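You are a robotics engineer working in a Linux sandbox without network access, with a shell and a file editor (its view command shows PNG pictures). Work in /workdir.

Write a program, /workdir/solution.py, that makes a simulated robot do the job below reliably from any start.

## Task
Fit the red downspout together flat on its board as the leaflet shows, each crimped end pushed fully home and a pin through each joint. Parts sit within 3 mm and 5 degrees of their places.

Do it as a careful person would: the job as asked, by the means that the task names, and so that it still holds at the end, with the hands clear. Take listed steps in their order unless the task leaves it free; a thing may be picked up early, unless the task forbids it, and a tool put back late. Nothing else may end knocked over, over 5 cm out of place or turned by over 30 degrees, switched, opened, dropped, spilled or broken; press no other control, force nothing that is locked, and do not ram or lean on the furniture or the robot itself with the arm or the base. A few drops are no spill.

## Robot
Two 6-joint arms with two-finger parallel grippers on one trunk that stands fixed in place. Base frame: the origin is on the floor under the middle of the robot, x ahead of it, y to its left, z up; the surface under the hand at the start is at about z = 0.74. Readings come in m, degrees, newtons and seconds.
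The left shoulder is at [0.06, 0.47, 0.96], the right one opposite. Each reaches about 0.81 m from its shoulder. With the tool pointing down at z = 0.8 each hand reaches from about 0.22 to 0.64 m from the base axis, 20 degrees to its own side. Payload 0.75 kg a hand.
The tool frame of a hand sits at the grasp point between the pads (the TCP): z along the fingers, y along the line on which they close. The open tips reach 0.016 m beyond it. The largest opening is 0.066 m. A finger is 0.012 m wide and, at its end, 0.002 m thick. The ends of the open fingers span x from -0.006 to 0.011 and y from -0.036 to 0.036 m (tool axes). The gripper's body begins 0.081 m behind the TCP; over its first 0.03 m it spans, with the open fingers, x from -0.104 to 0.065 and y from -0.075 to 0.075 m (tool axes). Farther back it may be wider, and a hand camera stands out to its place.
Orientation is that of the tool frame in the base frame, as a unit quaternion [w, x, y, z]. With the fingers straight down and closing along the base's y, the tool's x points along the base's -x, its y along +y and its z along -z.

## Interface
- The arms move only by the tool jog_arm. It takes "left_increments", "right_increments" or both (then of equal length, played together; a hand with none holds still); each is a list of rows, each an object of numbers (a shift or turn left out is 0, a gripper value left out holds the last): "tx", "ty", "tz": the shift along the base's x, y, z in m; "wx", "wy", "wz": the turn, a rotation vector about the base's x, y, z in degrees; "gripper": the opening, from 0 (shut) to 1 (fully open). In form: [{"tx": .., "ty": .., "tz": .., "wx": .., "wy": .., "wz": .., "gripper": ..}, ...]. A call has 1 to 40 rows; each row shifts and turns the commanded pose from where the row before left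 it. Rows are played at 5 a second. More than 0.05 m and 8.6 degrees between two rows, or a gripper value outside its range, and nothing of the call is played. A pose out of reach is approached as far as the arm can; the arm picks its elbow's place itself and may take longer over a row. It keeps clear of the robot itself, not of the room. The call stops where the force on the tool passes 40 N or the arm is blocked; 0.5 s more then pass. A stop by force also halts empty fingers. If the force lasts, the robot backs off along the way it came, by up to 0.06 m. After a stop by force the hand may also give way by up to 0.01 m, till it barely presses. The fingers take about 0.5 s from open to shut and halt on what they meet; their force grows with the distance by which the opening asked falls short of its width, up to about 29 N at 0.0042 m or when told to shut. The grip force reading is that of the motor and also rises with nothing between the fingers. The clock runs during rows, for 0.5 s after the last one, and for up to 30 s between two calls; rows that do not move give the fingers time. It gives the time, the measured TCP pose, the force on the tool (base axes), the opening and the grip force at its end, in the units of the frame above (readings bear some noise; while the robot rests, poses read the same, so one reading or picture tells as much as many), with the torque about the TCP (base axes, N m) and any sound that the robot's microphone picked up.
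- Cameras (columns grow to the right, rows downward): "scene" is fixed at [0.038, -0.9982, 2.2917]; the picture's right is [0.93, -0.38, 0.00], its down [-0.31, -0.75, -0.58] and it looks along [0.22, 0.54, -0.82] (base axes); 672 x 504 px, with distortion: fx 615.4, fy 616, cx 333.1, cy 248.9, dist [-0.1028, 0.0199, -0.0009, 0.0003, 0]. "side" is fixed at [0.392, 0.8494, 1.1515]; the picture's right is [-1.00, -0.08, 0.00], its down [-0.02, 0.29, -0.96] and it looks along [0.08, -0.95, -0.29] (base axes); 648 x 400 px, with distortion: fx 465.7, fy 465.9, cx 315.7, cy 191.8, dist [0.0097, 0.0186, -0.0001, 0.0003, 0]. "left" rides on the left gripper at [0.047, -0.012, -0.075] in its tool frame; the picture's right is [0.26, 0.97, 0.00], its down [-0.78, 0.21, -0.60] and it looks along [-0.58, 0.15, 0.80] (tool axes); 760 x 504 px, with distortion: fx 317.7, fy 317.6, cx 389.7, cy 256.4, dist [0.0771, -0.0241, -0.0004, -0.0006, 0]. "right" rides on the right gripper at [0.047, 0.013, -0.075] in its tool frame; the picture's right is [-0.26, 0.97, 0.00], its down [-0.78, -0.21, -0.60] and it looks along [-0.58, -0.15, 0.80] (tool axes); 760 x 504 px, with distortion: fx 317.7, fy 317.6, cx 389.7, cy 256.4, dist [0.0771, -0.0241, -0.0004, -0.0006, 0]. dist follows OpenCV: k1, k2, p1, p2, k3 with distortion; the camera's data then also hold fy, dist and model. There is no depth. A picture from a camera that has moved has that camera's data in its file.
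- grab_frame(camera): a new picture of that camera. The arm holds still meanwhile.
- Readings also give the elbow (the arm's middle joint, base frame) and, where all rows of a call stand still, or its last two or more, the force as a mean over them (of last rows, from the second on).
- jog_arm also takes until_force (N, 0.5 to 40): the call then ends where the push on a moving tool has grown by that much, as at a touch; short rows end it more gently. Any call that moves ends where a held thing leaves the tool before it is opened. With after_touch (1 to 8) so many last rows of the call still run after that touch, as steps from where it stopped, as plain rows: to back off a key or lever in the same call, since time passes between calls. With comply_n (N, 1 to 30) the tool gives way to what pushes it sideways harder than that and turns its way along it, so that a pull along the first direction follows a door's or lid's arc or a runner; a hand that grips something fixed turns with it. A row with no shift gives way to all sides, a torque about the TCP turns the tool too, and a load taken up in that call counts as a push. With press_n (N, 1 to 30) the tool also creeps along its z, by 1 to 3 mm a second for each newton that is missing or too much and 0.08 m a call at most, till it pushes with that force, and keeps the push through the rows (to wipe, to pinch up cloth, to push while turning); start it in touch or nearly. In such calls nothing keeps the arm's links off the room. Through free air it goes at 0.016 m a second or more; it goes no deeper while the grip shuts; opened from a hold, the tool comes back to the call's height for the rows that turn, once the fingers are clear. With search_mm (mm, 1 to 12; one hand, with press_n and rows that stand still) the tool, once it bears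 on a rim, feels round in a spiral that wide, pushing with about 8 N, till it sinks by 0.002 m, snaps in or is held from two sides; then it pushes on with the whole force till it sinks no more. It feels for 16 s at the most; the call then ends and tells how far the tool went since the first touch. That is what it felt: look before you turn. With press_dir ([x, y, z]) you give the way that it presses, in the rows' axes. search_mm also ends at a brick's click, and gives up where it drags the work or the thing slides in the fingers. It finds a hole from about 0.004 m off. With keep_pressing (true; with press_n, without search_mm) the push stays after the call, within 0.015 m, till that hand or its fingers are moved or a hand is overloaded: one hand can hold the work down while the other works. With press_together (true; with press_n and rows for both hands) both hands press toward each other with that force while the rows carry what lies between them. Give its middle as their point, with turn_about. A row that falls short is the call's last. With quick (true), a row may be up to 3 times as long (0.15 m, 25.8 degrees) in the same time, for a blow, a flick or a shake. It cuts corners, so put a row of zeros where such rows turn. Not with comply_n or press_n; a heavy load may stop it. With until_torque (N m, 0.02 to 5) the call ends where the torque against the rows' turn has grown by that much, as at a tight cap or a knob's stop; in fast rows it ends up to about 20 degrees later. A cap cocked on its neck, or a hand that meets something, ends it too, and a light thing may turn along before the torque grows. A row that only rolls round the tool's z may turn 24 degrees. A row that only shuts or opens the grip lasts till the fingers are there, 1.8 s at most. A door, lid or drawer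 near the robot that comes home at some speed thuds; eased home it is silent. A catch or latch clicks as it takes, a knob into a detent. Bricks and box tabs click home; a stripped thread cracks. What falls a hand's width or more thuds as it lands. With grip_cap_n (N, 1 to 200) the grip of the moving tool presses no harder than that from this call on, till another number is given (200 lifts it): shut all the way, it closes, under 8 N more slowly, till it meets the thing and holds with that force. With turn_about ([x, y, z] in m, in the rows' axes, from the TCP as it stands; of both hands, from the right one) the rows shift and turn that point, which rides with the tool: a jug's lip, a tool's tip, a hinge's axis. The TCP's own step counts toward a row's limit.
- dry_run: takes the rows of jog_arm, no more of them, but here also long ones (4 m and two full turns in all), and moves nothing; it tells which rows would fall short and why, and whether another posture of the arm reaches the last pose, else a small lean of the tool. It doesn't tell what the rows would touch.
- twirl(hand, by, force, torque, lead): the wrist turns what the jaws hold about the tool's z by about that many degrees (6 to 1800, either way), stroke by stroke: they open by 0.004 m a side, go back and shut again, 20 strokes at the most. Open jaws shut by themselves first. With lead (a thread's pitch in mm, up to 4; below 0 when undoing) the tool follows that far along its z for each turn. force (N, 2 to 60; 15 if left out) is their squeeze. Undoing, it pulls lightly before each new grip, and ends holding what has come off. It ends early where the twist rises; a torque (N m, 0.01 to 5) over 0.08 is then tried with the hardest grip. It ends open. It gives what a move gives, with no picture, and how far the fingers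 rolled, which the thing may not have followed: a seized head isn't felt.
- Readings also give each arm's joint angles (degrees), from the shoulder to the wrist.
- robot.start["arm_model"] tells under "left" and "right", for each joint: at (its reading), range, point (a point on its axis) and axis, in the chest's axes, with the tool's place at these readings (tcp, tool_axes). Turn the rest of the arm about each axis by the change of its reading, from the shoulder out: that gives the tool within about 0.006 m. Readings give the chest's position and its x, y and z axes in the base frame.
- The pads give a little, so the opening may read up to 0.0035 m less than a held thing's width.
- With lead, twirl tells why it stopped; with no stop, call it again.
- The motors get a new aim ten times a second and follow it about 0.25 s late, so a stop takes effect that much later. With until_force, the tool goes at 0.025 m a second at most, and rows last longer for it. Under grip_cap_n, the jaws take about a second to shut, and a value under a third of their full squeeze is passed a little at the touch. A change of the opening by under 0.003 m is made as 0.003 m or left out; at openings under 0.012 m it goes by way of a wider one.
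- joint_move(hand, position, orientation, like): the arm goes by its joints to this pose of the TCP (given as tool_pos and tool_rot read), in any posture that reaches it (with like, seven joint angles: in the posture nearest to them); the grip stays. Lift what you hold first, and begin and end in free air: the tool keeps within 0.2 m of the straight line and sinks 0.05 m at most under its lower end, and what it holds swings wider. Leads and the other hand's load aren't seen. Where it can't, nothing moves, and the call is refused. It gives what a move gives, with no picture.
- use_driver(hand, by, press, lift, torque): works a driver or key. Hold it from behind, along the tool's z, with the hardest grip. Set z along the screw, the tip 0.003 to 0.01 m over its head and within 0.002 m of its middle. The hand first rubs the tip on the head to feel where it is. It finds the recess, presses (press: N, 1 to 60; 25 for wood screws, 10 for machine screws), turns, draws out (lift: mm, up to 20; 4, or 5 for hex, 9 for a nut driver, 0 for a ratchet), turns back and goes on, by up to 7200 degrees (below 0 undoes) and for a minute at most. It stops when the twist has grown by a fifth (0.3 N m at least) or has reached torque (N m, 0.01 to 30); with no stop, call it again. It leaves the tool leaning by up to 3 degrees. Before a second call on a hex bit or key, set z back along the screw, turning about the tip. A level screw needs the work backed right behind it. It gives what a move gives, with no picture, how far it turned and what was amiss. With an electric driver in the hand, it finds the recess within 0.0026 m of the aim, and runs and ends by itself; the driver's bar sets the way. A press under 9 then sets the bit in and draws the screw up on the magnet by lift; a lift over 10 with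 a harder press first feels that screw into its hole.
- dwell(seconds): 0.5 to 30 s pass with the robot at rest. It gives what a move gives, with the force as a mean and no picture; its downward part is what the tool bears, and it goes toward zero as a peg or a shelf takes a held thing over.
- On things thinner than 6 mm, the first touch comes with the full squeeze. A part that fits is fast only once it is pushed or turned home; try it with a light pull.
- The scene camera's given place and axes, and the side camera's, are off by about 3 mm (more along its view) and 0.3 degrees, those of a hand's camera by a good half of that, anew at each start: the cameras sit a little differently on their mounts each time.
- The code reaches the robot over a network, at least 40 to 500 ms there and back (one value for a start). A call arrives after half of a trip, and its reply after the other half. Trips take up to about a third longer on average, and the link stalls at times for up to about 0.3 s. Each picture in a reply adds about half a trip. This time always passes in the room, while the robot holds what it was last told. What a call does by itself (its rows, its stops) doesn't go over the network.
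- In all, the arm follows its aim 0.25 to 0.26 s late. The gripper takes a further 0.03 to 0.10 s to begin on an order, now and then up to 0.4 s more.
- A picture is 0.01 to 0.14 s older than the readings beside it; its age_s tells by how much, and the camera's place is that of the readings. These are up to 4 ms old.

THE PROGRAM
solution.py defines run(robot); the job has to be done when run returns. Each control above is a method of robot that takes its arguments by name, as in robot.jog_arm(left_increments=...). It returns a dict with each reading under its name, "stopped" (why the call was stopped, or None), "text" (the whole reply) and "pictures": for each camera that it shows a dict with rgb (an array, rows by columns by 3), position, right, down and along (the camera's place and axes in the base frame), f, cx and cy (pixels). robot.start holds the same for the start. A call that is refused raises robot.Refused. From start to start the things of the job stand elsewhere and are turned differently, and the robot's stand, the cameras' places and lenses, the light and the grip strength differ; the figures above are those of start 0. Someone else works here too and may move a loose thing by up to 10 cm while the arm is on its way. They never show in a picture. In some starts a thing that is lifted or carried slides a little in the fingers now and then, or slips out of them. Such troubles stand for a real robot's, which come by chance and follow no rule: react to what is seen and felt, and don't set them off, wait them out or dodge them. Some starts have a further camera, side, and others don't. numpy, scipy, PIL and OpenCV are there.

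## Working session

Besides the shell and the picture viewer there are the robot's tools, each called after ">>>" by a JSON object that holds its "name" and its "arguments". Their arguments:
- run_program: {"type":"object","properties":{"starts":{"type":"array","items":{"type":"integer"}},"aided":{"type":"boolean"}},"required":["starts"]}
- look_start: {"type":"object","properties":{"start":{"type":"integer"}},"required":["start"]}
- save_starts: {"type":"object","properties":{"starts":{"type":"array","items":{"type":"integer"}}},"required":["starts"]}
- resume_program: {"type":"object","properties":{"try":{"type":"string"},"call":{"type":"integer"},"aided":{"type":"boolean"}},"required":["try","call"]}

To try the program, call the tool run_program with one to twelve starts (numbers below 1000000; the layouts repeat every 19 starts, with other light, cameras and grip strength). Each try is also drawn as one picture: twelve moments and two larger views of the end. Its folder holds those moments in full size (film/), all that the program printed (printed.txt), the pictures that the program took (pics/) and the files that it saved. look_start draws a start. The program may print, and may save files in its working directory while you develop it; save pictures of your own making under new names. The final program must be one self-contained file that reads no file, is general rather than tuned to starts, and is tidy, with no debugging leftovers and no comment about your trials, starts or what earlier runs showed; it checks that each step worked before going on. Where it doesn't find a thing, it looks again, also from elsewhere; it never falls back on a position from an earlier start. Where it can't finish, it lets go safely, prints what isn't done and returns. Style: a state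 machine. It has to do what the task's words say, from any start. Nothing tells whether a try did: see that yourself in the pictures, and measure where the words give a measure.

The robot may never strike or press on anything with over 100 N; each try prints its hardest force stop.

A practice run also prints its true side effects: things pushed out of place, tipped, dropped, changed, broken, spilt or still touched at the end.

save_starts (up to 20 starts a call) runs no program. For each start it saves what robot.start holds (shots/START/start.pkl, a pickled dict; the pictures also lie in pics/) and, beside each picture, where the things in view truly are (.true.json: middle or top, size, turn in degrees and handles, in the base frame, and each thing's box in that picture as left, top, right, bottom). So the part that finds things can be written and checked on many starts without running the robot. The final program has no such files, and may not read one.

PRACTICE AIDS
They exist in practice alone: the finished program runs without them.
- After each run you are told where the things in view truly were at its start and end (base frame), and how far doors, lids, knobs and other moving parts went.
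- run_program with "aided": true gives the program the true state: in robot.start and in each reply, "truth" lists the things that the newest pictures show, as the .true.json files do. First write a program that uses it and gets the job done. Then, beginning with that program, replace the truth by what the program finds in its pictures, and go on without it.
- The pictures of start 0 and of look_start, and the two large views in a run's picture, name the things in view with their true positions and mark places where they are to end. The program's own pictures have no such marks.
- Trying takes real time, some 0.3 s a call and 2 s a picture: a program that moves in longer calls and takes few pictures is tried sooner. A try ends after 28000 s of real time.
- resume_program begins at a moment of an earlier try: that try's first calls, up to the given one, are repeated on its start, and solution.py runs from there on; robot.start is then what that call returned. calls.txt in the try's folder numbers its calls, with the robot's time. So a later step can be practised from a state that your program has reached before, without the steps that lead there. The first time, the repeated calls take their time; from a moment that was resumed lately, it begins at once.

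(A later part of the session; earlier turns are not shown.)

```bash
cd /workdir && cat src/f_find.py src/g_plan.py
```

```text
# ---------------------------------------------------------------- finding things

def sweep(evidence, step, stamp, reach, yaws):
    """Lays a stamp (a function of points) on each cell at each yaw. Returns each cell's best score and yaw."""
    side = int(reach / step)
    points = grid([[-side * step] * 2, [(side + 0.5) * step] * 2], step, BOARD_Z + HALF_HEIGHT)
    best, turn = np.full(evidence.shape, -np.inf), np.zeros(evidence.shape)
    for yaw in yaws:
        score = cv2.filter2D(evidence.astype(np.float32), -1, stamp(points @ rot_z(yaw)).astype(np.float32),
                             borderType=cv2.BORDER_CONSTANT)
        turn[score > best] = yaw
        best = np.maximum(best, score)
    return best, turn


def peaks(score, turn, points, least, apart, most):
    """The best scores of a sweep, and their places."""
    found, score = [], score.copy()
    while len(found) < most and score.max() > least:
        cell = np.unravel_index(score.argmax(), score.shape)
        found.append((score[cell], np.r_[points[cell][:2], turn[cell]]))
        score[np.linalg.norm(points - points[cell], axis=-1) < apart] = -np.inf
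    return found


def soft(inside, step):
    return np.clip(inside / step + 0.5, 0, 1)


def find_board(views):
    step = 0.004
    points = grid(AREA, step, BOARD_Z)
    wood = sum(v.sample(v.wood, points) for v in views)
    other = sum(v.sample(v.open & ~v.wood, points) for v in views)
    evidence = (wood - other) / (wood + other + 0.5)
    swept = sweep(evidence * step**2, step, lambda p: soft((BOARD_HALF - np.abs(p[..., :2])).min(-1), step), 0.5, np.arange(-12, 12.1, 0.5))
    found = peaks(*swept, points, 1.5 * BOARD_HALF.prod(), 1, 1)
    return found[0][1] if found else None


def on_board(board, points):
    """How far points lie inside the board's edge."""
    return (BOARD_HALF - np.abs(to_local(board, points)[..., :2])).min(-1)


def grazing(part, place, origins, slopes):
    """How far rays pass by a part; slopes are their runs for a unit of height."""
    heights = np.linspace(BOARD_Z, TOP_Z, 21) + np.zeros((len(origins), 1))
    for _ in range(2):
        d = part.distance(origins[:, None] + (heights - origins[:, 2:])[..., None] * slopes[:, None], place)
        heights = np.take_along_axis(heights, d.argmin(1)[:, None], 1) + np.linspace(-0.003, 0.003, 7)
    return d.min(1)


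def find_hole(view, part, place):
    """Where a view shows the hole at a part's mouth, and how sharply, or None."""
    step, middle = 0.0004, part.hole(place)
    sight = view.place - middle
    pixel = np.linalg.norm(sight) / view.lens[0, 0]
    if sight[2] < 0.5 * np.linalg.norm(sight) or pixel > 0.0012:
        return None
    points = to_world(place, grid([[-0.014, -0.008], [0.0141, 0.0081]], step, HOLE_Z) + [HOLE_INSET, 0, 0])
    if view.sample(view.red, points).mean() < 0.4 or view.sample(np.ones(view.red.shape), points).min() < 1:
        return None
    patch = view.sample(view.rgb, points)
    ribs = np.median(patch, axis=0)
    dark = 1 - patch[..., 0] / (ribs[..., 0] + 1)
    wood = (patch[..., 1] - patch[..., 2] - ribs[..., 1] + ribs[..., 2]) / (ribs[..., 0] + 1) * 3
    odd = np.clip(np.maximum(dark, wood) / 0.5, 0, 1)
    x, y = np.mgrid[-13:14, -13:14] * step
    radius = np.hypot(x, y)
    disc = radius < HOLE_RADIUS
    ring = ((radius > HOLE_RADIUS + 0.001) & (radius < 0.0053)) * np.where(np.abs(x) < 0.002, 5, 1)     # a seam runs on sideways
    score = cv2.filter2D(odd, -1, disc / disc.sum() - ring / ring.sum(), borderType=cv2.BORDER_REPLICATE)[10:-10, 9:-9]
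    if score.max() < 0.45:
        return None
    spot = points[10:-10, 9:-9].reshape(-1, 3)[score.argmax()]
    weight = np.clip(odd - 0.3, 0, 0.4) * (np.linalg.norm(points - spot, axis=-1) < HOLE_RADIUS + 0.0015)
    spread = 0.0002 + 0.3 * pixel * (sight @ sight) / sight[2]**2
    return np.tensordot(weight, points, 2) / weight.sum(), spread


def fit_part(part, place, views, others, reach):
    """Fits a part to the red outlines and to its hole, from a place that is off by up to reach.

    Returns the place, the count of outline rays that it explains less those that it blocks, and the holes seen."""
    origins, slopes, pixels = (np.concatenate(a) for a in zip(*(v.outline() for v in views)))
    middle = to_world(place, np.r_[part.station(part.length / 2)[:2], BOARD_Z + HALF_HEIGHT])
    passing = origins + (middle[2] - origins[:, 2:]) * slopes - middle
    keep = np.flatnonzero(np.linalg.norm(np.cross(passing, slopes), axis=1) < 0.14 * np.linalg.norm(slopes, axis=1))
    keep = keep[grazing(part, place, origins[keep], slopes[keep]) < reach * 1.5 + 0.005]
    every = 1 + len(keep) // 500
    origins, slopes, pixels = origins[keep[::every]], slopes[keep[::every]], pixels[keep[::every]]
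    own = np.ones(len(origins), bool)
    for other in others:
        own &= np.abs(grazing(other, other.place, origins, slopes)) > 0.002
    blurred = 0.0003 + 0.7 * pixels * np.linalg.norm(origins - middle, axis=1)
    nudges, holes, prior = np.diag([0.0004, 0.0004, 0.3]), [], place
    trust = (0.0016 / reach)**2
    for stage, scale in enumerate(np.r_[np.geomspace(reach, 0.001, 6), 0.0005, 0.0005, 0.0005]):
        miss = grazing(part, place, origins, slopes)
        slope = np.stack([grazing(part, place + n, origins, slopes) - miss for n in nudges], 1)
        spread = np.maximum(blurred, scale)
        weight = own * (1 + (miss / spread / 2)**2)**-2
        weight *= min(1.0, 15 / (weight.sum() + 1e-9)) / spread**2
        normal = (slope.T * weight) @ slope + (trust + 0.002) * np.eye(3)
        pull = trust * (prior - place) / nudges.diagonal() - (slope.T * weight) @ miss
        if stage == 6 and not part.pinned:
            holes = [h for h in (find_hole(v, part, place) for v in views) if h]
            if holes:
                spots = np.array([spot for spot, _ in holes] + [part.hole(place)] * (len(holes) < 3))
                agreed = spots[np.linalg.norm(spots[:, None] - spots, axis=2).sum(1).argmin()]
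                holes = [h for h in holes if np.linalg.norm(h[0] - agreed) < 0.0015]
        for spot, spread in holes:
            slope = np.stack([part.hole(place + n) - part.hole(place) for n in nudges], 1)
            normal, pull = normal + slope.T @ slope / spread**2, pull + slope.T @ (spot - part.hole(place)) / spread**2
        place = place + nudges @ np.linalg.solve(normal, pull)
    miss = grazing(part, place, origins, slopes) / blurred
    return place, every * (np.exp(-miss**2 / 3) @ own - 2 * (miss < -3).sum()), len(holes)


def best_fit(part, guesses, views, others):
    """The place that the views bear out best, from some guesses, and whether the part can be there."""
    fits = [fit_part(part, guess, views, others, 0.014) for guess in guesses]
    place = max(fits, key=lambda fit: (1 + fit[2]) * fit[1])[0]
    place, merit, _ = fit_part(part, place, views, others, 0.005)
    return place, merit > 80 and redness_on_top(part, place, views)[0] > 0.8


def redness_on_top(part, place, views):
    """The share of a part's top that the views show red, and how many tops' worth of it they show."""
    points = to_world(place, part.points([-0.016, 0, 0.016], TOP_Z - 0.004, inset=0.005))[None]
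    red = sum(v.sample(v.red, points).mean() for v in views)
    bare = sum(v.sample(v.open & ~v.glare, points).mean() for v in views)
    return red / (red + bare + 1e-9), red + bare


def occupancy(views, board, known):
    """A map of the board: 1 where a part stands that is none of the known ones, -1 where nothing does."""
    points = grid(AREA, 0.004, TOP_Z - 0.004)
    red = sum(v.sample(v.red, points) for v in views)
    free = sum(np.max([v.sample(v.open & ~v.glare, points)] + [v.sample(v.wood, points - UP * z) for z in (0.03, 0.06)], 0)
               for v in views)
    taken = np.where(on_board(board, points) > -0.02, (red - 1.5 * free) / (red + 1.5 * free + 1), -0.5)
    for part in known:
        taken[part.distance(points - UP * HALF_HEIGHT) < 0.003] = -0.5
    return points, taken


def search_parts(missing, views, board, known):
    """Looks for parts all over the board; all their shapes compete for each red patch. Sets the places found."""
    points, taken = occupancy(views, board, known)
    rivals = []
    for part in {(p.length, p.bend): p for p in missing}.values():
        mouth = invert(part.station((part.length + CRIMP) / 2))

        def stamp(p):
            d = part.distance(p, mouth)
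            return ((d < 0) - 0.3 * ((d > 0.008) & (d < 0.016))) / (d < 0).sum()

        for _, middle in peaks(*sweep(taken, 0.004, stamp, 0.125, np.arange(0, 360, 6)), points, 0.2, 0.08, 7):
            for flip in (0,) if part.bend else (0, 180):
                place = fit_part(part, compose(middle + [0, 0, flip], mouth), views, known, 0.014)[0]
                place, merit, _ = fit_part(part, place, views, known, 0.005)
                if merit > 80 and redness_on_top(part, place, views)[0] > 0.7:
                    rivals.append((merit, part, place))
    placed = list(known)
    for _, shape, place in sorted(rivals, key=lambda r: -r[0]):
        core = to_world(place, shape.points([0], BOARD_Z + HALF_HEIGHT, inset=CRIMP + 0.005))
        alike = [p for p in missing if (p.length, p.bend) == (shape.length, shape.bend) and p not in placed]
        if alike and all(other.distance(core).min() > 0 for other in placed):
            alike[0].place = place
            placed.append(alike[0])


def pin_stamp(points):
    """What a lying pin adds to the board's yellowness: its body is orange, its shank and button are bright metal."""
    x, y = points[..., 0], np.abs(points[..., 1])
    body = soft(-box_distance(np.abs(x) - PIN_BODY / 2, y - PIN_RADIUS), 0.001)
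    around = soft(-box_distance(np.abs(x) - PIN_BODY / 2 - 0.004, y - PIN_RADIUS - 0.005), 0.001) - body
    metal = soft(np.minimum(x + PIN_BODY / 2 + PIN_BUTTON, PIN_BODY / 2 + PIN_SHANK - 0.002 - x), 0.001) * soft(0.002 - y, 0.001)
    return (body - 0.5 * around - 3 * metal * (1 - body)) / body.sum()


def hidden(view, spot, parts):
    """Whether a part, or a pin that stands in it, is between a camera and a spot on the board."""
    line = spot + np.outer(np.linspace(0, TOP_Z + 0.03 - spot[2], 30), (view.place - spot) / (view.place - spot)[2])
    return any(p.distance(line).min() < 0.002 or p.pinned and p.pin_distance(line).min() < 0.012 for p in parts)


def pin_evidence(views, points, parts):
    """The yellowness that the views show round a spot on the board, the nearer ones counting more."""
    total, weights = 0.0, np.full(points.shape[:2], 1e-6)
    middle = points.reshape(-1, 3).mean(0)
    for view in views:
        sight = view.place - middle
        weight = view.sample(view.lit, points) * (sight[2] / (sight @ sight) * 0.2)**3
        if weight.any() and not hidden(view, middle, parts):
            total, weights = total + weight * np.clip(view.sample(view.yellowness, points) / 0.3, -1, 1), weights + weight
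    return total / (weights + 0.02 * weights.max())


def fit_pin(views, spot, reach, parts):
    """The merit and place of the pin that the views show within reach of a spot, or None."""
    patch = grid([spot[:2] - reach - 0.027, spot[:2] + reach + 0.027], 0.0006, PIN_Z)
    near = norm(patch[..., :2] - spot[:2]) < reach
    score, turn = sweep(pin_evidence(views, patch, parts), 0.0006, pin_stamp, 0.026, np.arange(0, 360, 3))
    return next(iter(peaks(np.where(near, score, 0), turn, patch, 0.74, 1, 1)), None)


def find_pins(views, board, parts):
    """Places of the lying pins that the views show, the surest first."""
    points = grid(AREA, 0.002, PIN_Z)
    orange = sum(v.sample(v.orange, points) for v in views)
    share = blur(orange / (orange + sum(v.sample(v.wood & ~v.orange, points) for v in views) + 0.2), 2)
    share[on_board(board, points) < 0] = 0
    found = filter(None, (fit_pin(views, spot, 0.009, parts) for _, spot in peaks(share, share * 0, points, 0.3, 0.018, 14)))
    places = []
    for _, place in sorted(found, key=lambda pin: -pin[0]):
        if all(norm(place[:2] - other[:2]) > 0.012 for other in places):
            places.append(place)
    return places


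def astray(view, pin, parts):
    """Whether a view shows wood where much of a pin's body should lie."""
    body = to_world(pin.place, [[[x, y, PIN_Z] for x in (-0.008, 0, 0.008) for y in (-0.004, 0, 0.004)]])
    sight = view.place - body[0, 4]
    if norm(sight) > 0.33 or sight[2] < 0.6 * norm(sight) or hidden(view, body[0, 4], parts):
        return False
    return view.sample(view.wood & ~view.orange, body).mean() > 0.4 and view.sample(view.lit, body).min() > 0.9


def at_odds(view, board, parts):
    """Whether a view shows red on the board where no part is known, or wood where one is."""
    points = grid(AREA, 0.008, BOARD_Z).reshape(-1, 3)
    points = points[(on_board(board, points) > 0) & (norm(points - view.place) < 2 * (view.place[2] - BOARD_Z))]
    points = points[view.sample(erode(view.red, 5), points[None])[0] > 0.99] if len(points) else points
    slopes = (points - view.place) / (BOARD_Z - view.place[2])
    stray = np.min([grazing(part, part.place, points, slopes) for part in parts], 0) > 0.01
    tops = [to_world(part.place, part.points([-0.012, 0, 0.012], TOP_Z - 0.004, inset=0.01))[None] for part in parts]
    wood = erode(view.wood & ~view.orange, 5)
    return stray.sum() > 12 or any(view.sample(wood, top).mean() > 0.2 for top in tops)


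def slide_in_hand(view, body, axis):
    """How far a view shows a held pin shifted along its axis, or NaN. Its body and axis are given in the tool's axes."""
    p, r = view.arm.true_pose(view.q)
    s, shifts = np.arange(-0.025, 0.03, 0.0005), np.arange(-0.008, 0.0081, 0.0005)
    orange = view.sample(view.orange, (p + (body + np.outer(s, axis)) @ r.T)[None])[0]
    off = np.abs(s - shifts[:, None] - 0.0006) - PIN_BODY / 2
    inner, metal = (off < 0) * 1.0, ((off > 0) & (off < 0.004)) * 1.0
    score = inner @ orange / inner.sum(1) - metal @ orange / metal.sum(1)
    return shifts[score > score.max() - 0.02].mean() if score.max() > 0.5 else np.nan


def pin_stands(view, part):
    """Whether a view shows a pin standing in a part's hole; None if that is out of sight."""
    sight = view.place - part.hole()
    points = grid([part.hole()[:2] - 0.012, part.hole()[:2] + 0.0121], 0.001, TOP_Z + 0.013)
    if sight[2] < 0.5 * norm(sight) or norm(sight) > 0.36 or view.sample(view.red | view.lit | view.orange, points).mean() < 0.65:
        return None
    near = norm(points[..., :2] - part.hole()[:2]) < 0.008
    return blur(view.sample(view.orange, points), 2)[near].max() > 0.7


def gap_in_view(view, mouth):
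    """The width of the dark line that a view shows before a part's mouth; None if that is out of sight."""
    step, sight = 0.0003, view.place - to_world(mouth.place, [0, 0, TOP_Z])
    points = to_world(mouth.place, grid([[-0.011, -0.014], [0.0081, 0.0141]], step, TOP_Z - 0.0005))
    if sight[2] < 0.55 * norm(sight) or norm(sight) > 0.3 or view.sample(view.red | view.lit, points[[0, -1]]).mean() < 0.95:
        return None
    patch = view.sample(view.rgb[..., 0], points)
    level = np.minimum(np.median(patch[:12], axis=0), np.median(patch[-12:], axis=0))
    dark = np.median(1 - patch / (level + 1), axis=1)
    return np.clip(dark[10:-10] - 0.04, 0, None).sum() * step / 0.55
# ---------------------------------------------------------------- what is where

ANCHOR = 3                                                  # the long pipe, on which the leaflet builds
STEPS = [(2, 3), (1, 2), (0, 1), (4, 3), (5, 4)]            # the leaflet's order: a part, and the one it is fitted to
PIN_ORDER = [4, 3, 2, 1, 5]                                 # parts whose mouths take a pin, the far ones first
LINE_UP = CRIMP + 0.012                                     # how far from home a part is set down before it is pushed in


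class World:
    """The board and the things on it."""

    def __init__(self, board, things):
        self.board, self.things = board, list(things)

    def without(self, *gone):
        return World(self.board, [t for t in self.things if t not in gone])

    def plus(self, *more):
        return World(self.board, self.things + list(more))

    def clearance(self, points):
        """How far points stay from the things, from the rack and from the clutter round the board."""
        p = to_local(self.board, points)
        beside = (np.abs(p[..., :2] - RACK_PLACE[:2]) - RACK_HALF).max(-1)
        d = box_distance(beside, p[..., 2] - BOARD_Z - RACK_HEIGHT)
        inside = np.minimum(BOARD_HALF[0] - p[..., 0], BOARD_HALF[1] - np.abs(p[..., 1]))
        d = np.minimum(d, np.minimum(box_distance(inside + 0.03, p[..., 2] - BOARD_Z - 0.06), BOARD_HALF[0] + 0.1 - p[..., 0]))
        for thing in self.things:
            near = norm(points[..., :2] - to_world(thing.place, thing.middle)[:2]) < thing.reach + 0.07
            near &= points[..., 2] < TOP_Z + 0.1
            if near.any():
                d[near] = np.minimum(d[near], thing.distance(points[near]))
                if thing.pinned:
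                    d[near] = np.minimum(d[near], thing.pin_distance(points[near]))
        return d

    def room(self, thing, places, lift=0.0):
        """How far a thing stays from all others at each of some places."""
        places = np.atleast_2d(places)
        points = thing.hull @ rot_z(-places[:, 2]) + np.c_[places[:, :2], np.full(len(places), lift)][:, None]
        return self.clearance(points).min(1)

    def holds(self, thing, place):
        """How far a thing lies inside the board's edge."""
        return on_board(self.board, to_world(place, thing.hull)).min()


def home(parts, moving, fixed, back=0.0, place=None):
    """Where a part lies when it is fitted to its neighbour (at place, if given), or back from there."""
    place = parts[fixed].place if place is None else place
    if moving < fixed:
        return compose(compose(place, [-back, 0, 0]), invert(parts[moving].station(parts[moving].length)))
    return compose(compose(place, parts[fixed].station(parts[fixed].length)), [back, 0, 0])


def seam(parts, moving, fixed):
    """How the mouth of a joint stands to the shoulder of its crimp: gap, offset and kink."""
    crimp, mouth = parts[min(moving, fixed)], parts[max(moving, fixed)]
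    return relative(compose(crimp.place, crimp.station(crimp.length)), mouth.place)


def assembly(parts, anchor):
    """The parts as they will lie round the long pipe at this place, and as they are lined up before."""
    places, lined_up = {ANCHOR: anchor}, []
    for moving, fixed in STEPS:
        places[moving] = home(parts, moving, fixed, place=places[fixed])
        lined_up.append(parts[moving].at(home(parts, moving, fixed, LINE_UP, places[fixed])))
    return [part.at(places[i]) for i, part in enumerate(parts)], lined_up


# ---------------------------------------------------------------- grasps

PIN_PLAY = 0.015                        # by how much the fingers open wider than a pin
PIN_OPENING = 2 * PIN_RADIUS + PIN_PLAY
FINGERTIP = np.array([[-0.003, 0, 0.016], [0.009, 0, 0.016]])
CARRY_LIFTS = (0.028, 0.105)            # over pins and rack, and over pipes


def hand_shape(hand, pose, opening):
    """Spheres that hold the hand with a small margin, in some poses: centres, radii and the count of the fingers' spheres."""
    depth, across, outer, side = combinations([0, 0.15, 0.33, 0.55, 0.78, 1], [0, 0.5, 1], [0, 1], [-1, 1])
    low, high = FINGERTIP[0, 0] - 0.023 * depth, FINGERTIP[1, 0] + 0.017 * depth
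    fingers = np.c_[low + (high - low) * across, side * outer * (0.003 + 0.022 * depth), 0.016 - 0.076 * depth, 0.003 + 0.001 * depth]
    body = [[0, y, -0.092, 0.033] for y in np.linspace(-0.052, 0.052, 5)] + [[0, 0, z, 0.043] for z in (-0.13, -0.165, -0.2)]
    cameras = [[0.055, -0.013 * hand.sign, -0.085, 0.02], [-0.045, 0, -0.125, 0.03],
               [-0.08, -0.008, -0.113, 0.033], [-0.08, 0.008, -0.113, 0.033]]
    shape = np.r_[fingers, body, cameras, hand.load]
    spread = np.outer(np.r_[side, np.zeros(len(shape) - len(side))], [0, 0.5, 0])
    centres = shape[:, :3] + np.asarray(opening)[..., None, None] * spread
    return pose[0][..., None, :] + centres @ np.swapaxes(pose[1], -1, -2), shape[:, 3], len(fingers)


def hand_room(hand, pose, opening, world):
    """How far the hand stays from everything, in each of some poses; only the fingers may touch the board."""
    points, radii, fingers = hand_shape(hand, pose, opening)
    over_board = (points[..., fingers:, 2] - radii[fingers:]).min(-1) - BOARD_Z
    return np.minimum((world.clearance(points) - radii).min(-1), over_board)


def pose_cost(hand, poses, opening, world):
    """For rows of poses that the hand passes in turn: a cost that grows near limits and things, infinite if it cannot."""
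    q = hand.joints(poses)
    leeway = np.where(np.abs(np.diff(q, axis=1)).max((1, 2), initial=0) < 40, hand.leeway(q).min(1), -1)
    room = np.full(len(q), -1.0)
    good = leeway > 0
    opening = np.broadcast_to(opening, len(q))[good, None]
    room[good] = hand_room(hand, (poses[0][good], poses[1][good]), opening, world).min(1, initial=1)
    return np.where(room > 0, 1.5 * np.exp(-np.abs(leeway) / 3) + 2 * np.exp(-np.abs(room) / 0.005), np.inf)


def tool_poses(grasp, places, lifts):
    """The tool's poses for each of some grasps (rows) of a thing at some places and lifts (columns)."""
    places, lifts = np.broadcast_arrays(np.atleast_2d(places), np.reshape(lifts, (-1, 1)))
    turn = rot_z(places[:, 2])
    return apply(turn, grasp[0][:, None]) + np.c_[places[:, :2], lifts[:, 0]], turn @ grasp[1][:, None]


class Grasps:
    """The ways in which a hand can hold a thing, with their costs. A twist is by how much the fingers turn it as they shut."""

    def __init__(self, position, rotation, cost, lean, twist, width, opening):
        self.pose = position, rotation
        self.cost, self.lean, self.twist, self.width, self.opening = np.broadcast_arrays(cost, lean, twist, width, opening)

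    def columns(self):
        return (*self.pose, self.cost, self.lean, self.twist, self.width, self.opening)

    def __getitem__(self, pick):
        return Grasps(*(column[pick] for column in self.columns()))

    def __add__(self, more):
        return Grasps(*map(np.concatenate, zip(self.columns(), more.columns())))

    def taking(self):
        """The tool's poses before the fingers shut."""
        turn = rot_z(self.twist)
        return apply(turn, self.pose[0]), turn @ self.pose[1]


def part_grasps(hand, part):
    """Across the straight stretches, the tool leaning along the pipe."""
    stretch = [0.012, 0.022, BEND_END + 0.011] if part.bend else np.linspace(0.014, part.length - 0.014, int(part.length / 0.02))
    s, lean, roll, z = combinations(stretch, [0, -12, 12, -25, 25, -35, 35, -45, 45, -53, 53, -61, 61], [0, 180], [0.056, 0.063])
    stations = np.array([part.station(a) for a in s])
    pose = np.c_[stations[:, :2], BOARD_Z + z], attitude(stations[:, 2], lean, roll)
    cost = norm(stations[:, :2] - part.middle[:2]) * 12 + np.abs(lean) / 60 + (z - 0.056) * 60
    points, radii, fingers = hand_shape(hand, pose, 2 * HALF_WIDTH)
    d = part.distance(points, np.zeros(3))
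    fits = (d[:, :fingers].min(1) > -0.0008) & ((d - radii)[:, fingers:].min(1) > 0)
    return Grasps(*pose, cost, lean, 0, 2 * HALF_WIDTH, FULL_OPENING)[fits]


def body_grasps(leans, rolls, tilts, twists, plays):
    """Across a pin's body with a fingertip on the board, the tool leaning along the pin and tilted to its side."""
    lean, roll, tilt, twist, play = combinations(leans, rolls, tilts, twists, plays)
    r = rot(0, tilt) @ attitude(0, lean, roll)
    corners = FINGERTIP @ np.swapaxes(r, 1, 2)
    lowest = corners[np.arange(len(r)), corners[..., 2].argmin(1)]
    ahead = np.where(lean == 0, lowest[:, 0] - corners[..., 0].mean(1), -0.002 * np.sign(lean)) - 0.002 * (lean > 0)
    height = BOARD_Z + np.abs(np.sin(np.radians(tilt))) * 0.0095
    position = np.c_[ahead, (PIN_Z - height) * np.tan(np.radians(tilt)), height] - lowest
    cost = np.abs(lean) / 80 + np.abs(tilt) / 10 + np.abs(twist) / 16 + (PIN_PLAY - play) * 120
    width = 2 * PIN_RADIUS
    return Grasps(position, r, cost, lean, twist, width, width + play)[play > 0.006 + np.abs(twist) * 0.0002]


def end_grasps(leans, rolls, twists, plays):
    """From a pin's button to its tip, the tool leaning across the pin."""
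    lean, roll, twist, play = combinations(leans, rolls, twists, plays)
    r = attitude(90, lean, roll)
    corners = FINGERTIP @ np.swapaxes(r, 1, 2)
    slant, middle = np.radians(lean), corners.mean(1)
    ahead = (PIN_RADIUS - middle[:, 2] + corners[..., 2].min(1)) * np.tan(slant)
    position = np.c_[0 * lean + (PIN_SHANK - PIN_BUTTON) / 2, ahead - middle[:, 1], BOARD_Z - corners[..., 2].min(1)]
    length = PIN_BUTTON + PIN_BODY + PIN_SHANK
    cost = 0.9 + np.abs(lean) / 80 + np.abs(twist) / 10 + (PIN_PLAY - play) * 120
    return Grasps(position, r, cost, lean, twist, length, length + play)


PIN_LEANS = [0, -12, 12, -25, 25, -37, 37, -48, 48]
PIN_GRASPS = (body_grasps(PIN_LEANS, [0, 180], [0, -10, 10, -20, 20], [0, -14, 14, -28, 28], [PIN_PLAY, 0.009])
              + end_grasps(PIN_LEANS, [0, 180], [0, -8, 8], [PIN_PLAY, 0.009]))
DRIVING_GRASPS = body_grasps([35, 30, 42], [180], [0], [0, -10, 10], [PIN_PLAY])     # the tip stands out on the camera's side
DRIVING_GRASPS.cost = np.abs(DRIVING_GRASPS.lean - 35) / 15 + np.abs(DRIVING_GRASPS.twist) / 12


def grasps_of(hand, thing):
    return PIN_GRASPS if isinstance(thing, Pin) else part_grasps(hand, thing)


def reach_cost(hand, thing, place, grasps, world, taking=True):
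    """What it costs to come down round a thing at a place with the open hand, for each grasp."""
    poses = tool_poses(grasps.taking() if taking else grasps.pose, place, np.array([0, 0.5, 1]) * thing.hover)
    return pose_cost(hand, poses, grasps.opening, world)
```

```bash
cd /workdir && cat src/h_moves.py src/i_route.py; ls dev; cat dev/mk.sh dev/trace.py
```

```text
# ---------------------------------------------------------------- planning

class Carry:
    """A hand takes a thing and brings it through some places, at a lift."""

    def __init__(self, hand, thing, grasp, places, lift, cost):
        self.hand, self.thing, self.grasp, self.places, self.lift, self.cost = hand, thing, grasp, places, lift, cost

    def passes(self, world):
        """Whether the move is clear of the things of a world."""
        ends = [reach_cost(self.hand, self.thing, self.places[0], self.grasp, world, False),
                reach_cost(self.hand, self.thing, self.places[-1], self.grasp, world, False),
                pose_cost(self.hand, tool_poses(self.grasp.pose, self.places, self.lift), self.grasp.width, world)]
        return np.isfinite(ends).all() and world.room(self.thing, self.places, self.lift).min() > 0.008


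def track(thing, stops):
    """Places a few centimetres or degrees apart, on which a thing's middle goes straight from stop to stop."""
    middles = [compose(stop, thing.middle) for stop in stops]
    places = [stops[0]]
    for a, b in zip(middles, middles[1:]):
        count = 1 + int(max(norm(b[:2] - a[:2]) / 0.015, abs(b[2] - a[2]) / 8))
        places += [compose(a + (b - a) * (k + 1) / count, -thing.middle) for k in range(count)]
    return np.array(places)


def tracks(thing, start, goal, world):
    """Ways for a thing between two places that are clear of all others, with their lifts and costs, the low ones first."""
    turn = wrap(goal[2] - start[2])
    ends = [np.r_[goal[:2], start[2] + t] for t in (turn, turn - 360 * np.sign(turn)) if abs(t) < 250]
    margin = min(0.012, world.room(thing, [start, goal], CARRY_LIFTS[0]).min() - 0.001)
    a, b = to_world(start, thing.middle), to_world(goal, thing.middle)
    detours = sorted(itertools.product([0.5, 0.15, 0.85], [0, -0.04, 0.04, -0.08, 0.08, -0.13, 0.13], [0, -0.06, 0.06], [0.5, 0, 1]),
                     key=lambda d: np.hypot(d[1], d[2]))
    for lift, extra, ways in ((CARRY_LIFTS[0], 0, detours), (CARRY_LIFTS[1], 3, detours[:1])):
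        for end in ends:
            found = 0
            for share, dx, dy, turned in ways:
                via = compose(a + (b - a) * share + [dx, dy, start[2] + (end[2] - start[2]) * turned], -thing.middle)
                places = track(thing, [start, via, end])
                if world.room(thing, places, lift).min() > margin and min(
                        on_board(world.board, compose(p, thing.middle)) for p in places) > 0.02:
                    yield places, lift, extra + 5 * np.hypot(dx, dy)
                    found += 1
                    if found == 4:
                        break


def plan_carry(hands, thing, goal, world, taking=None):
    """The best way to bring a thing to a goal in one grasp, or None. taking keeps each hand's costs at the start."""
    world, taking, best = world.without(thing), {} if taking is None else taking, None
    usable = []
    for hand in hands if world.room(thing, thing.place) > -0.004 else ():       # not while it sticks in another part
        if hand not in taking:
            grasps = grasps_of(hand, thing)
            cost = grasps.cost + reach_cost(hand, thing, thing.place, grasps, world)
            taking[hand] = grasps[np.isfinite(cost)], cost[np.isfinite(cost)]
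        grasps, cost = taking[hand]
        cost = cost + reach_cost(hand, thing, goal, grasps, world, False)
        order = np.argsort(cost)[:min(12, np.isfinite(cost).sum())]
        if len(order):
            usable.append((hand, grasps[order], cost[order]))
    for places, lift, extra in tracks(thing, thing.place, goal, world) if usable else ():
        if best and best.cost < extra + 1 + min(cost[0] for _, _, cost in usable):
            break
        for hand, grasps, cost in usable:
            total = extra + cost + 0.5 * pose_cost(hand, tool_poses(grasps.pose, places, lift), grasps.width, world)
            k = total.argmin()
            if total[k] < (best.cost if best else np.inf):
                best = Carry(hand, thing, grasps[[k]], places, lift, total[k])
    return best


def plan_push(hands, part, start, goal, world, crimp_first):
    """The best way to slide a part into a joint, or None. The fingers guide it best on the stretch that goes first."""
    world, best = world.without(part), None
    leading = along(part.station(part.length * crimp_first)[2])
    for hand in hands:
        grasps = part_grasps(hand, part)
        cost = grasps.cost + 4 * np.abs(grasps.pose[1][..., 1] @ leading)
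        cost += reach_cost(hand, part, start, grasps, world) + reach_cost(hand, part, goal, grasps, world)
        if cost.min() < (best.cost if best else np.inf):
            best = Carry(hand, part, grasps[[cost.argmin()]], np.array([start, goal]), 0.0, cost.min())
    return best


def free_places(thing, world, reserved, yaw):
    """Places where a thing can be put aside, clear of the reserved things too; those near it and near the yaw first."""
    x, y, turn = combinations(np.arange(-0.14, 0.13, 0.025), np.arange(-0.4, 0.41, 0.025), np.arange(0, 360, 20))
    middles = to_world(world.board, np.c_[x, y, turn])
    places = middles - np.c_[apply(rot_z(turn), thing.middle)[:, :2], 0 * turn]
    far = norm(middles[:, :2] - to_world(thing.place, thing.middle)[:2])
    places = places[np.argsort(far + np.abs(wrap(turn - yaw)) * 0.0005)]
    world = world.without(thing).plus(*reserved)
    tight = []
    for some in np.array_split(places, 40):
        room = world.room(thing, some)
        tight += [place for place in some[(room > 0.014) & (room <= 0.028)]]
        yield from (place for place in some[room > 0.028] if world.holds(thing, place) > 0.015)
    yield from (place for place in tight if world.holds(thing, place) > 0.005)


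def plan_aside(hands, thing, world, reserved, suits, yaw=None, tries=250):
    """A move of a thing to a free place that suits, or None."""
    taking, best, left = {}, None, tries
    for place in free_places(thing, world, reserved, thing.place[2] if yaw is None else yaw):
        if len(taking) == len(hands) and not any(len(cost) for _, cost in taking.values()) or left <= 0:
            break
        left -= 0.1
        worth = suits(place)
        if np.isfinite(worth):
            move = plan_carry(hands, thing, place, world, taking)
            left -= 1
            if move and (best is None or move.cost + worth < best[0]):
                best, left = (move.cost + worth, move), min(left, 8)


def plan_fetch(hands, thing, goal, world):
    """A move that brings a thing to a goal, or to a place from which a second move does. None if there is none."""
    move = plan_carry(hands, thing, goal, world)
    rest = world.without(thing)
    giving = [(hand, grasps_of(hand, thing)) for hand in hands]
    giving = [(hand, grasps[np.isfinite(reach_cost(hand, thing, goal, grasps, rest, False))]) for hand, grasps in giving]
    if move and move.lift == CARRY_LIFTS[0] or not any(len(grasps.cost) for _, grasps in giving):
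        return move

    def suits(place):
        if not any(np.isfinite(reach_cost(hand, thing, place, grasps, rest)).any() for hand, grasps in giving):
            return np.inf
        onward = plan_carry(hands, thing.at(place), goal, rest)
        return onward.cost if onward else np.inf

    return move or plan_aside(hands, thing, world, [], suits, goal[2])


def pin_poses(grasp, hole, yaws, depths):
    """The tool's poses with a pin in this grasp upright over a hole, for each yaw (rows) and depth of its tip (columns)."""
    upright = rot_z(np.asarray(yaws, float))[:, None] @ rot_y(90) @ rot(0, 180)
    tip = hole - UP * np.reshape(depths, (-1, 1))
    return tip + upright @ (grasp[0] - [PIN_BODY / 2 + PIN_SHANK, 0, PIN_Z]), upright @ grasp[1] + np.zeros((len(tip), 1, 1))


def plan_drive(hand, part, grasp, world):
    """The cost and yaw of the best way to push a pin in this grasp into a part's hole."""
    yaws = np.arange(0, 360, 6)
    poses = pin_poses(grasp, part.hole(), yaws, [PIN_SHANK - 0.003, 0, -0.035])
    cost = pose_cost(hand, poses, PIN_OPENING, world) + np.nan_to_num(hand.joints(poses)[:, 1, 4]) / 25
    return cost.min(), yaws[cost.argmin()]


def drive_costs(hand, part, world):
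    """What pinning a part's hole costs in each of the driving grasps."""
    costs = {lean: plan_drive(hand, part, (p, r), world)[0] for lean, p, r in zip(DRIVING_GRASPS.lean, *DRIVING_GRASPS.pose)}
    return DRIVING_GRASPS.cost + [costs[lean] for lean in DRIVING_GRASPS.lean]


class Planner:
    """Decides on the next move from where the things are."""

    def __init__(self, hands, board, parts, pins):
        self.hands, self.parts, self.pins = hands, parts, pins
        self.world = World(board, parts + pins)

    def joined(self, moving, fixed):
        """Whether the crimp is in its mouth, or the two are lined up for it."""
        gap, offset, kink = seam(self.parts, moving, fixed)
        return -0.006 < gap < LINE_UP + 0.02 and abs(offset) < 0.004 + 0.2 * max(0, gap - CRIMP) and abs(kink) < 7

    def fitted(self, moving, fixed):
        return self.joined(moving, fixed) and seam(self.parts, moving, fixed)[0] < CRIMP - 0.005

    def built(self):
        """The steps that are done as far as a crimp in its mouth."""
        return list(itertools.takewhile(lambda step: self.fitted(*step), STEPS))

    def loose(self):
        fast = [ANCHOR] + [moving for moving, _ in self.built()]
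        return [part for i, part in enumerate(self.parts) if i not in fast] + self.pins

    def workable(self, anchor):
        """Whether the downspout fits on the board round the long pipe at this place, with its joints and holes in reach."""
        final, lined_up = assembly(self.parts, anchor)
        bare = World(self.world.board, [])
        if any(bare.holds(p, p.place) < 0.002 or bare.room(p, p.place) < 0.003 for p in final + lined_up):
            return False
        pushes = (plan_push(self.hands, p, p.place, final[i].place, bare, i < ANCHOR) for p, (i, _) in zip(lined_up, STEPS))
        holes = (min(drive_costs(hand, final[i], bare).min() for hand in self.hands) for i in PIN_ORDER)
        return all(pushes) and all(np.isfinite(cost) for cost in holes)

    def site(self, thing):
        """The parts, lined up and fitted, that go in before a thing is needed."""
        final, lined_up = assembly(self.parts, self.parts[ANCHOR].place)
        order = [moving for moving, _ in STEPS]
        count = next((k for k, i in enumerate(order) if self.parts[i] is thing), len(order))
        return [final[i] for i in [ANCHOR] + order[:count]] + lined_up[len(self.built()):count]

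    def making_way(self, plan, thing, depth=2):
        """The first move of a plan (a function of the world), or else a move of something that is in its way."""
        moves = plan(self.world)
        if moves or not depth:
            return moves and moves[0]
        loose = [t for t in self.loose() if t is not thing]
        moves = plan(self.world.without(*loose))
        for other in loose if moves else ():
            if any(not m.passes(World(self.world.board, [other])) for m in moves):
                move = self.put_aside(other, moves, depth - 1)
                if move:
                    return move
        return None

    def put_aside(self, thing, moves=(), depth=1, hands=None, dearest=np.inf):
        """A move that takes a thing off the site and out of the way of some moves; a pin is laid ready for use."""
        reserved = self.site(thing) + [m.thing.at(m.places[-1]) for m in moves]
        later = self.world.without(thing, *self.parts).plus(*reserved)

        def suits(place):
            if not all(m.passes(World(self.world.board, [thing.at(place)])) for m in moves):
                return np.inf
            if isinstance(thing, Part):
                return min(reach_cost(h, thing, place, part_grasps(h, thing), later).min() for h in self.hands)
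            costs = np.array([reach_cost(h, thing, place, DRIVING_GRASPS[[0]], later).min() for h in hands or self.hands])
            return costs.min() + 0.7 * np.isinf(costs).sum() if costs.min() < 1.5 else np.inf

        def plan(world):
            move = plan_aside(self.hands, thing, world, reserved, suits)
            return [move] if move and move.cost < dearest else None

        return self.making_way(plan, thing, depth)

    def lay_anchor(self):
        """A move of the long pipe towards a place where the downspout can be built."""
        pipe = self.parts[ANCHOR]
        x, y = combinations(np.arange(0.135, 0.07, -0.01), np.arange(-0.02, 0.12, 0.02))
        places = [compose(self.world.board, [a, b, -90]) for a, b in zip(x, y)]
        bare = World(self.world.board, [pipe])
        for goal in sorted(places, key=lambda p: norm(p[:2] - pipe.place[:2])):
            if plan_push(self.hands, pipe, goal, goal, bare, True) and self.workable(goal):
                def plan(world):
                    move = plan_fetch(self.hands, pipe, goal, world) if world.without(pipe).room(pipe, goal) > 0.008 else None
                    return move and [move]

                move = self.making_way(plan, pipe)
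                if move:
                    return move
        return None

    def clear_pin(self):
        """A move for a pin that lies where the downspout is built, or that would be harder to take once it is."""
        final, lined_up = assembly(self.parts, self.parts[ANCHOR].place)
        coming = [final[moving] for moving, _ in STEPS[len(self.built()):]] + lined_up[len(self.built()):]
        done = World(self.world.board, final)
        for pin in self.pins:
            later = min((PIN_GRASPS.cost + reach_cost(hand, pin, pin.place, PIN_GRASPS, done)).min() for hand in self.hands)
            if min(part.distance(to_world(pin.place, pin.hull)).min() for part in coming) < 0.008:
                later = np.inf
            for depth in (0, 1) if later > 3 else (0,) if later > 1.2 else ():
                move = self.put_aside(pin, depth=depth, dearest=later - 0.5)
                if move:
                    return move
        return None

    def fit(self, moving, fixed):
        """The next move towards fitting a part: a Carry without lift pushes it home."""
        part, goal = self.parts[moving], home(self.parts, moving, fixed)
        start = part.place if self.joined(moving, fixed) else home(self.parts, moving, fixed, LINE_UP)
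        swept = np.concatenate([to_world(place, part.hull) for place in track(part, [start, np.r_[goal[:2], start[2]]])])
        swept = swept[self.parts[fixed].distance(swept) > 0.004]

        def plan(world):
            others = World(world.board, [t for t in self.loose() if t in world.things and t is not part])
            push = plan_push(self.hands, part, start, goal, world, moving < fixed)
            if not push or others.clearance(swept).min() < 0.006:
                return None
            if start is part.place:
                return [push]
            fetch = plan_fetch(self.hands, part, start, world)
            return fetch and [fetch, push]

        return self.making_way(plan, part)

    def pin(self, index):
        """For a part's hole: a hand, a pin and a grasp to drive it with, or else a move that lays a pin ready."""
        part, best = self.parts[index], (np.inf, None)
        drives = {hand: drive_costs(hand, part, self.world) for hand in self.hands}
        for (hand, drive), pin in itertools.product(drives.items(), self.pins):
            cost = drive + reach_cost(hand, pin, pin.place, DRIVING_GRASPS, self.world.without(pin))
            if cost.min() < best[0]:
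                best = cost.min(), (hand, pin, DRIVING_GRASPS[[cost.argmin()]])
        able = sorted((hand for hand in self.hands if np.isfinite(drives[hand].min())), key=lambda h: drives[h].min())
        if not able or best[0] < drives[able[0]].min() + 2.5:
            return best[1]
        pins = sorted(self.pins, key=lambda pin: norm(pin.place[:2] - able[0].shoulder[:2]))
        move = next(filter(None, (self.put_aside(pin, hands=able[:1]) for pin in pins)), best[1])
        return move or next(filter(None, (self.put_aside(pin) for pin in pins)), None)


# ---------------------------------------------------------------- routes and viewpoints

CEILING = TOP_Z + 0.04                  # over it nothing stands on the board


def headroom(hand, pose, opening):
    points, radii, _ = hand_shape(hand, pose, opening)
    return (points[..., 2] - radii).min(-1) - CEILING


def exits(hand, q, world):
    """Joint angles over the ceiling between which and q the hand can move directly, with what each costs."""
    p, r = hand.true_pose(q)
    rise = max(0.0, -headroom(hand, (p, r), hand.opening))
    ways = np.array([UP, -r[:, 2] / max(-r[2, 2], 0.3), UP + 0.5 * np.r_[-r[:2, 2], 0], UP + 0.3 * r[:, 1], UP - 0.3 * r[:, 1]])
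    shifts = np.concatenate([ways * (rise + more) for more in (0.012, 0.05)])
    lifted = [q - np.array([0, a, 0, 0, -a * keep, 0]) for a in (0, 5, 10, 16, 24) for keep in (0, 1)]
    ends = np.r_[hand.joints((p + shifts, r + np.zeros((len(shifts), 1, 1)))), lifted]
    ends = ends[hand.leeway(ends) > min(0, hand.leeway(q)) - 0.5]
    ends = ends[headroom(hand, hand.true_pose(ends), hand.opening) > 0]
    room = hand_room(hand, hand.true_pose(between(q, ends, 10)), hand.opening, world)
    wanted = np.minimum(0.02, np.minimum(room[:, :1], 0.02) + np.linspace(0, 0.02, 10))
    return ends, 0.005 * np.abs(ends - q).max(1) + 100 * np.maximum(0, wanted - room).max(1)


def route(hand, goal, world):
    """Joint angles by which the hand swings to goal: out from among the things, over them, and in again."""
    (outs, out_cost), (ins, in_cost) = exits(hand, hand.goal, world), exits(hand, goal, world)
    for pair in np.argsort((out_cost[:, None] + in_cost).ravel()):
        a, b = outs[pair // len(ins)], ins[pair % len(ins)]
        poses = hand.true_pose(between(a, b, 16))
        if headroom(hand, poses, hand.opening).min() > -0.002 and hand_room(hand, poses, hand.opening, world).min() > 0.008:
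            stops = [hand.goal, a, b, goal]
            return [q for last, q in zip(stops, stops[1:]) if np.abs(q - last).max() > 0.01] or [goal]
    raise Trouble(f'the {hand.side} hand has no free way')


def in_sight(hand, poses, spots):
    """How well the hand's camera shows each of some spots past the open fingers, in each of some poses."""
    sights = spots - (poses[0] + apply(poses[1], hand.mount[0]))[:, None]
    c = sights @ poses[1] @ hand.mount[1]
    x, y = np.abs(c[..., 0]) / np.maximum(c[..., 2], 1e-3), c[..., 1] / np.maximum(c[..., 2], 1e-3)
    free = (y > -0.7) & ((y < -0.35) & (x < 0.9) | (y < -0.02) & (x < 0.25))
    far = norm(sights)
    return free * np.minimum(1, 0.19 / far)**2 * (sights[..., 2] / far)**2


def viewpoints(hand, spots, weights, world, count):
    """Joint angles for up to count pictures, from different sides, that together show some spots best."""
    middle = weights @ spots / weights.sum()
    aims = [middle] + [(middle + spots[k]) / 2 for k in ((spots - middle)[:, :2] @ along(np.arange(0, 360, 90))[:, :2].T).argmax(0)]
    yaw, lean, roll, far, aim = combinations(heading(middle - hand.shoulder) + np.array([-35, 0, 35]), [-18, 0, 18, 35, 50],
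                                             range(-150, 180, 30), [0.17, 0.22, 0.28], range(len(aims)))
    r = attitude(yaw, lean, roll)
    sight = r @ hand.mount[1] @ [0, -0.43, 0.9]
    p = np.array(aims)[aim.astype(int)] - sight * far[:, None] - r @ hand.mount[0]
    q = hand.joints((p, r))
    good = np.flatnonzero(hand.leeway(q) > 3)
    good = good[headroom(hand, (p[good], r[good]), FULL_OPENING) > 0.003]
    good = good[hand_room(hand, (p[good], r[good]), FULL_OPENING, world) > 0.03]
    q, sight, shown = q[good], sight[good], in_sight(hand, (p[good], r[good]), spots)
    chosen, seen, fresh, last = [], 0.0, np.ones(len(q), bool), hand.goal
    while len(chosen) < count and fresh.any():
        score = np.sqrt(seen + shown) @ weights / weights.sum() - 0.0006 * np.abs(q - last).max(1)
        k = np.where(fresh, score, -np.inf).argmax()
        chosen.append(q[k])
        seen, last = seen + shown[k], q[k]
        fresh &= sight @ sight[k] < np.cos(np.radians(14))
    return chosen


__pycache__
base.py
devkit.py
e1.py
ed.py
fitarm.py
fric.py
gaps.py
grain.py
hp.py
hy.py
jl.py
jq.py
kin.py
lay.py
lg.py
lib.py
map.pkl
map0.pkl
meas.py
mk.sh
mont.py
pinkit.py
plot.py
pm.py
pushes.py
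sh.sh
sim.py
t1.py
t2.py
t3.py
t4.py
tp.py
trace.py
vis.py
x1.py
x2.py
x3.py
x4.py
x5.py
x6.py
x7.py
x8.py
x9.py
x_calib.py
x_servo.py
y1.py
y2.py
y3.py
y4.py
#!/bin/bash
# usage: mk.sh [python lines appended]
cd /workdir; cat src/[a-y]_*.py dev/devkit.py dev/trace.py > solution.py; for l in "$@"; do echo "$l" >> solution.py; done; python -m py_compile solution.py
def main(robot):
    resume=RESUME
    T0=robot.truth; t00=time.time()
    class J(Job):
        G=None
        def nm(s,t): return 'p' if isinstance(t,Pin) else 'BSALCM'[s.parts.index(t)]
        def err(s,t):
            if s.G is None or not robot.truth: return ''
            T=things(robot,s.G)
            try: q=min(true_pins(T),key=lambda q:norm(q[:2]-t.place[:2])) if isinstance(t,Pin) else true_of(t,t.place,T)
            except ValueError: return s.nm(t)+'?'
            return s.nm(t)+str((relative(q,t.place)*[1e3,1e3,1]).round(1))
        def observe(s,views,th,reach=.006):
            old=[t.place for t in th]
            try: Job.observe(s,views,th,reach)
            finally: print('     seen',robot.n,*[s.err(t)+' moved'+str((relative(o,t.place)*[1e3,1e3,1]).round(1)) for t,o in zip(th,old)])
        def sink_pin(s,part,tip,target):
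            hand=s.hold[0]; f=lambda:((hand.pose[0]+hand.pose[1]@tip-target)*1e3).round(1); tr=[f()]; old=hand.shift
            def sh(*a): old(*a); tr.append(f())
            hand.shift=sh
            try: ok=Job.sink_pin(s,part,tip,target)
            finally: del hand.shift
            print('       sink',robot.n,ok,'tip',(tip*1e3).round(1),'aim',(to_local(part.place,target)[:2]*1e3-[15,0]).round(1),*tr); return ok
        def take(s,hand,thing,grasp):
            held=Job.take(s,hand,thing,grasp)
            if held is not None: print('     held',robot.n,((held[0]-grasp.pose[0])[0]*1e3).round(1),to_turn(held[1][0]@grasp.pose[1][0].T).round(1),hand.width)
            return held
        def locate(s,views):
            if s.G is None and T0:
                try: s.G=anchor(views,[t for t in T0 if 'board' in t['name']][0])
                except Exception as e: print('no anchor',e)
            ok=Job.locate(s,views); keep=robot.truth
            if not s.moves: robot.truth=T0
            print('  located',ok,*[s.err(t) or s.nm(t) if t.place is not None else s.nm(t)+'-NONE' for t in s.parts+s.pins]); robot.truth=keep
            return ok
        def note_standing_pins(s,views,parts):
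            Job.note_standing_pins(s,views,parts)
            if s.reached==5: print('     standing',[[int(h) for h in (pin_stands(v,p) for v in views) if h is not None] for p in parts])
        def run(s,state=State.SURVEY):
            while state is not State.END:
                if state is State.DECIDE: s.save()
                else:
                    d=''
                    if state in(State.CARRY,State.PUSH):
                        m=s.move; g=m.grasp; d=f"{s.nm(m.thing)} {m.hand.side} lean{g.lean[0]:.0f} tw{g.twist[0]:.0f} tilt{np.degrees(np.arcsin(g.pose[1][0,2,1])):.0f} w{g.width[0]*1e3:.0f}/{g.opening[0]*1e3:.0f} lift{m.lift} cost{m.cost:.1f} {m.thing.place.round(3)}->{m.places[-1].round(3)}"
                    if state is State.PIN: d=f"{s.nm(s.parts[max(s.step)])} {s.move[0].side} lean{s.move[2].lean[0]:.0f} tw{s.move[2].twist[0]:.0f} {s.move[1].place.round(3)}"
                    print(f'{robot.n} [{time.time()-t00:.0f}s]',state.name,d,flush=True)
                was=state
                try: state=getattr(s,state.name.lower())()
                except (Trouble,robot.Refused) as e:
                    s.troubles.append(str(e)); print('  !! TROUBLE',robot.n,e,flush=True); state=State.RECOVER if state is not State.LEAVE else State.END
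                    if len(s.troubles)>STOP_AT: return
                if was is State.MEASURE: print('     seam',*[s.nm(s.parts[i]) for i in s.step],(seam(s.parts,*s.step)*[1e3,1e3,1]).round(1),'gap %.1f'%(1e3*s.measured.get(s.step,np.nan)))
        def save(s):
            d={k:v for k,v in s.__dict__.items() if k not in('robot','move','hold','hands','parts','pins','out','driven')}
            pickle.dump((d,[{k:v for k,v in h.__dict__.items() if k!='robot'} for h in s.hands],[(p.place,p.pinned) for p in s.parts],[p.place for p in s.pins],[h in s.out for h in s.hands]),open(f'job{robot.n+N0}.pkl','wb'))
    j=J(robot); N0=0
    if resume:
        d,hs,ps,pins,out=pickle.load(open(f'/workdir/runs/{resume[0]}/job{resume[1]}.pkl','rb')); j.__dict__.update(d); robot.n=resume[1]; j.troubles=[]; j.measured=j.measured if isinstance(j.measured,dict) else {}
        for h,x in zip(j.hands,hs): h.__dict__.update(x)
        for p,x in zip(j.parts,ps): p.place,p.pinned=x
        j.driven=[p for p in j.parts if p.pinned]; j.pins=[Pin(p) for p in pins]; j.out=[h for h,o in zip(j.hands,out) if o]
    j.run(State.DECIDE if resume else State.SURVEY)
    robot.grab_frame(camera='scene')
    if robot.truth:
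        T=things(robot,(0,np.zeros(3))); k=make_kit()
        if j.G is not None:
            for p,q in zip(k,j.parts): p.place=true_of(q,q.place,things(robot,j.G))
            print('TRUE seams',*[(seam(k,*s)*[1e3,1e3,1]).round(1) for s in STEPS])
STOP_AT=2
RESUME=None
```

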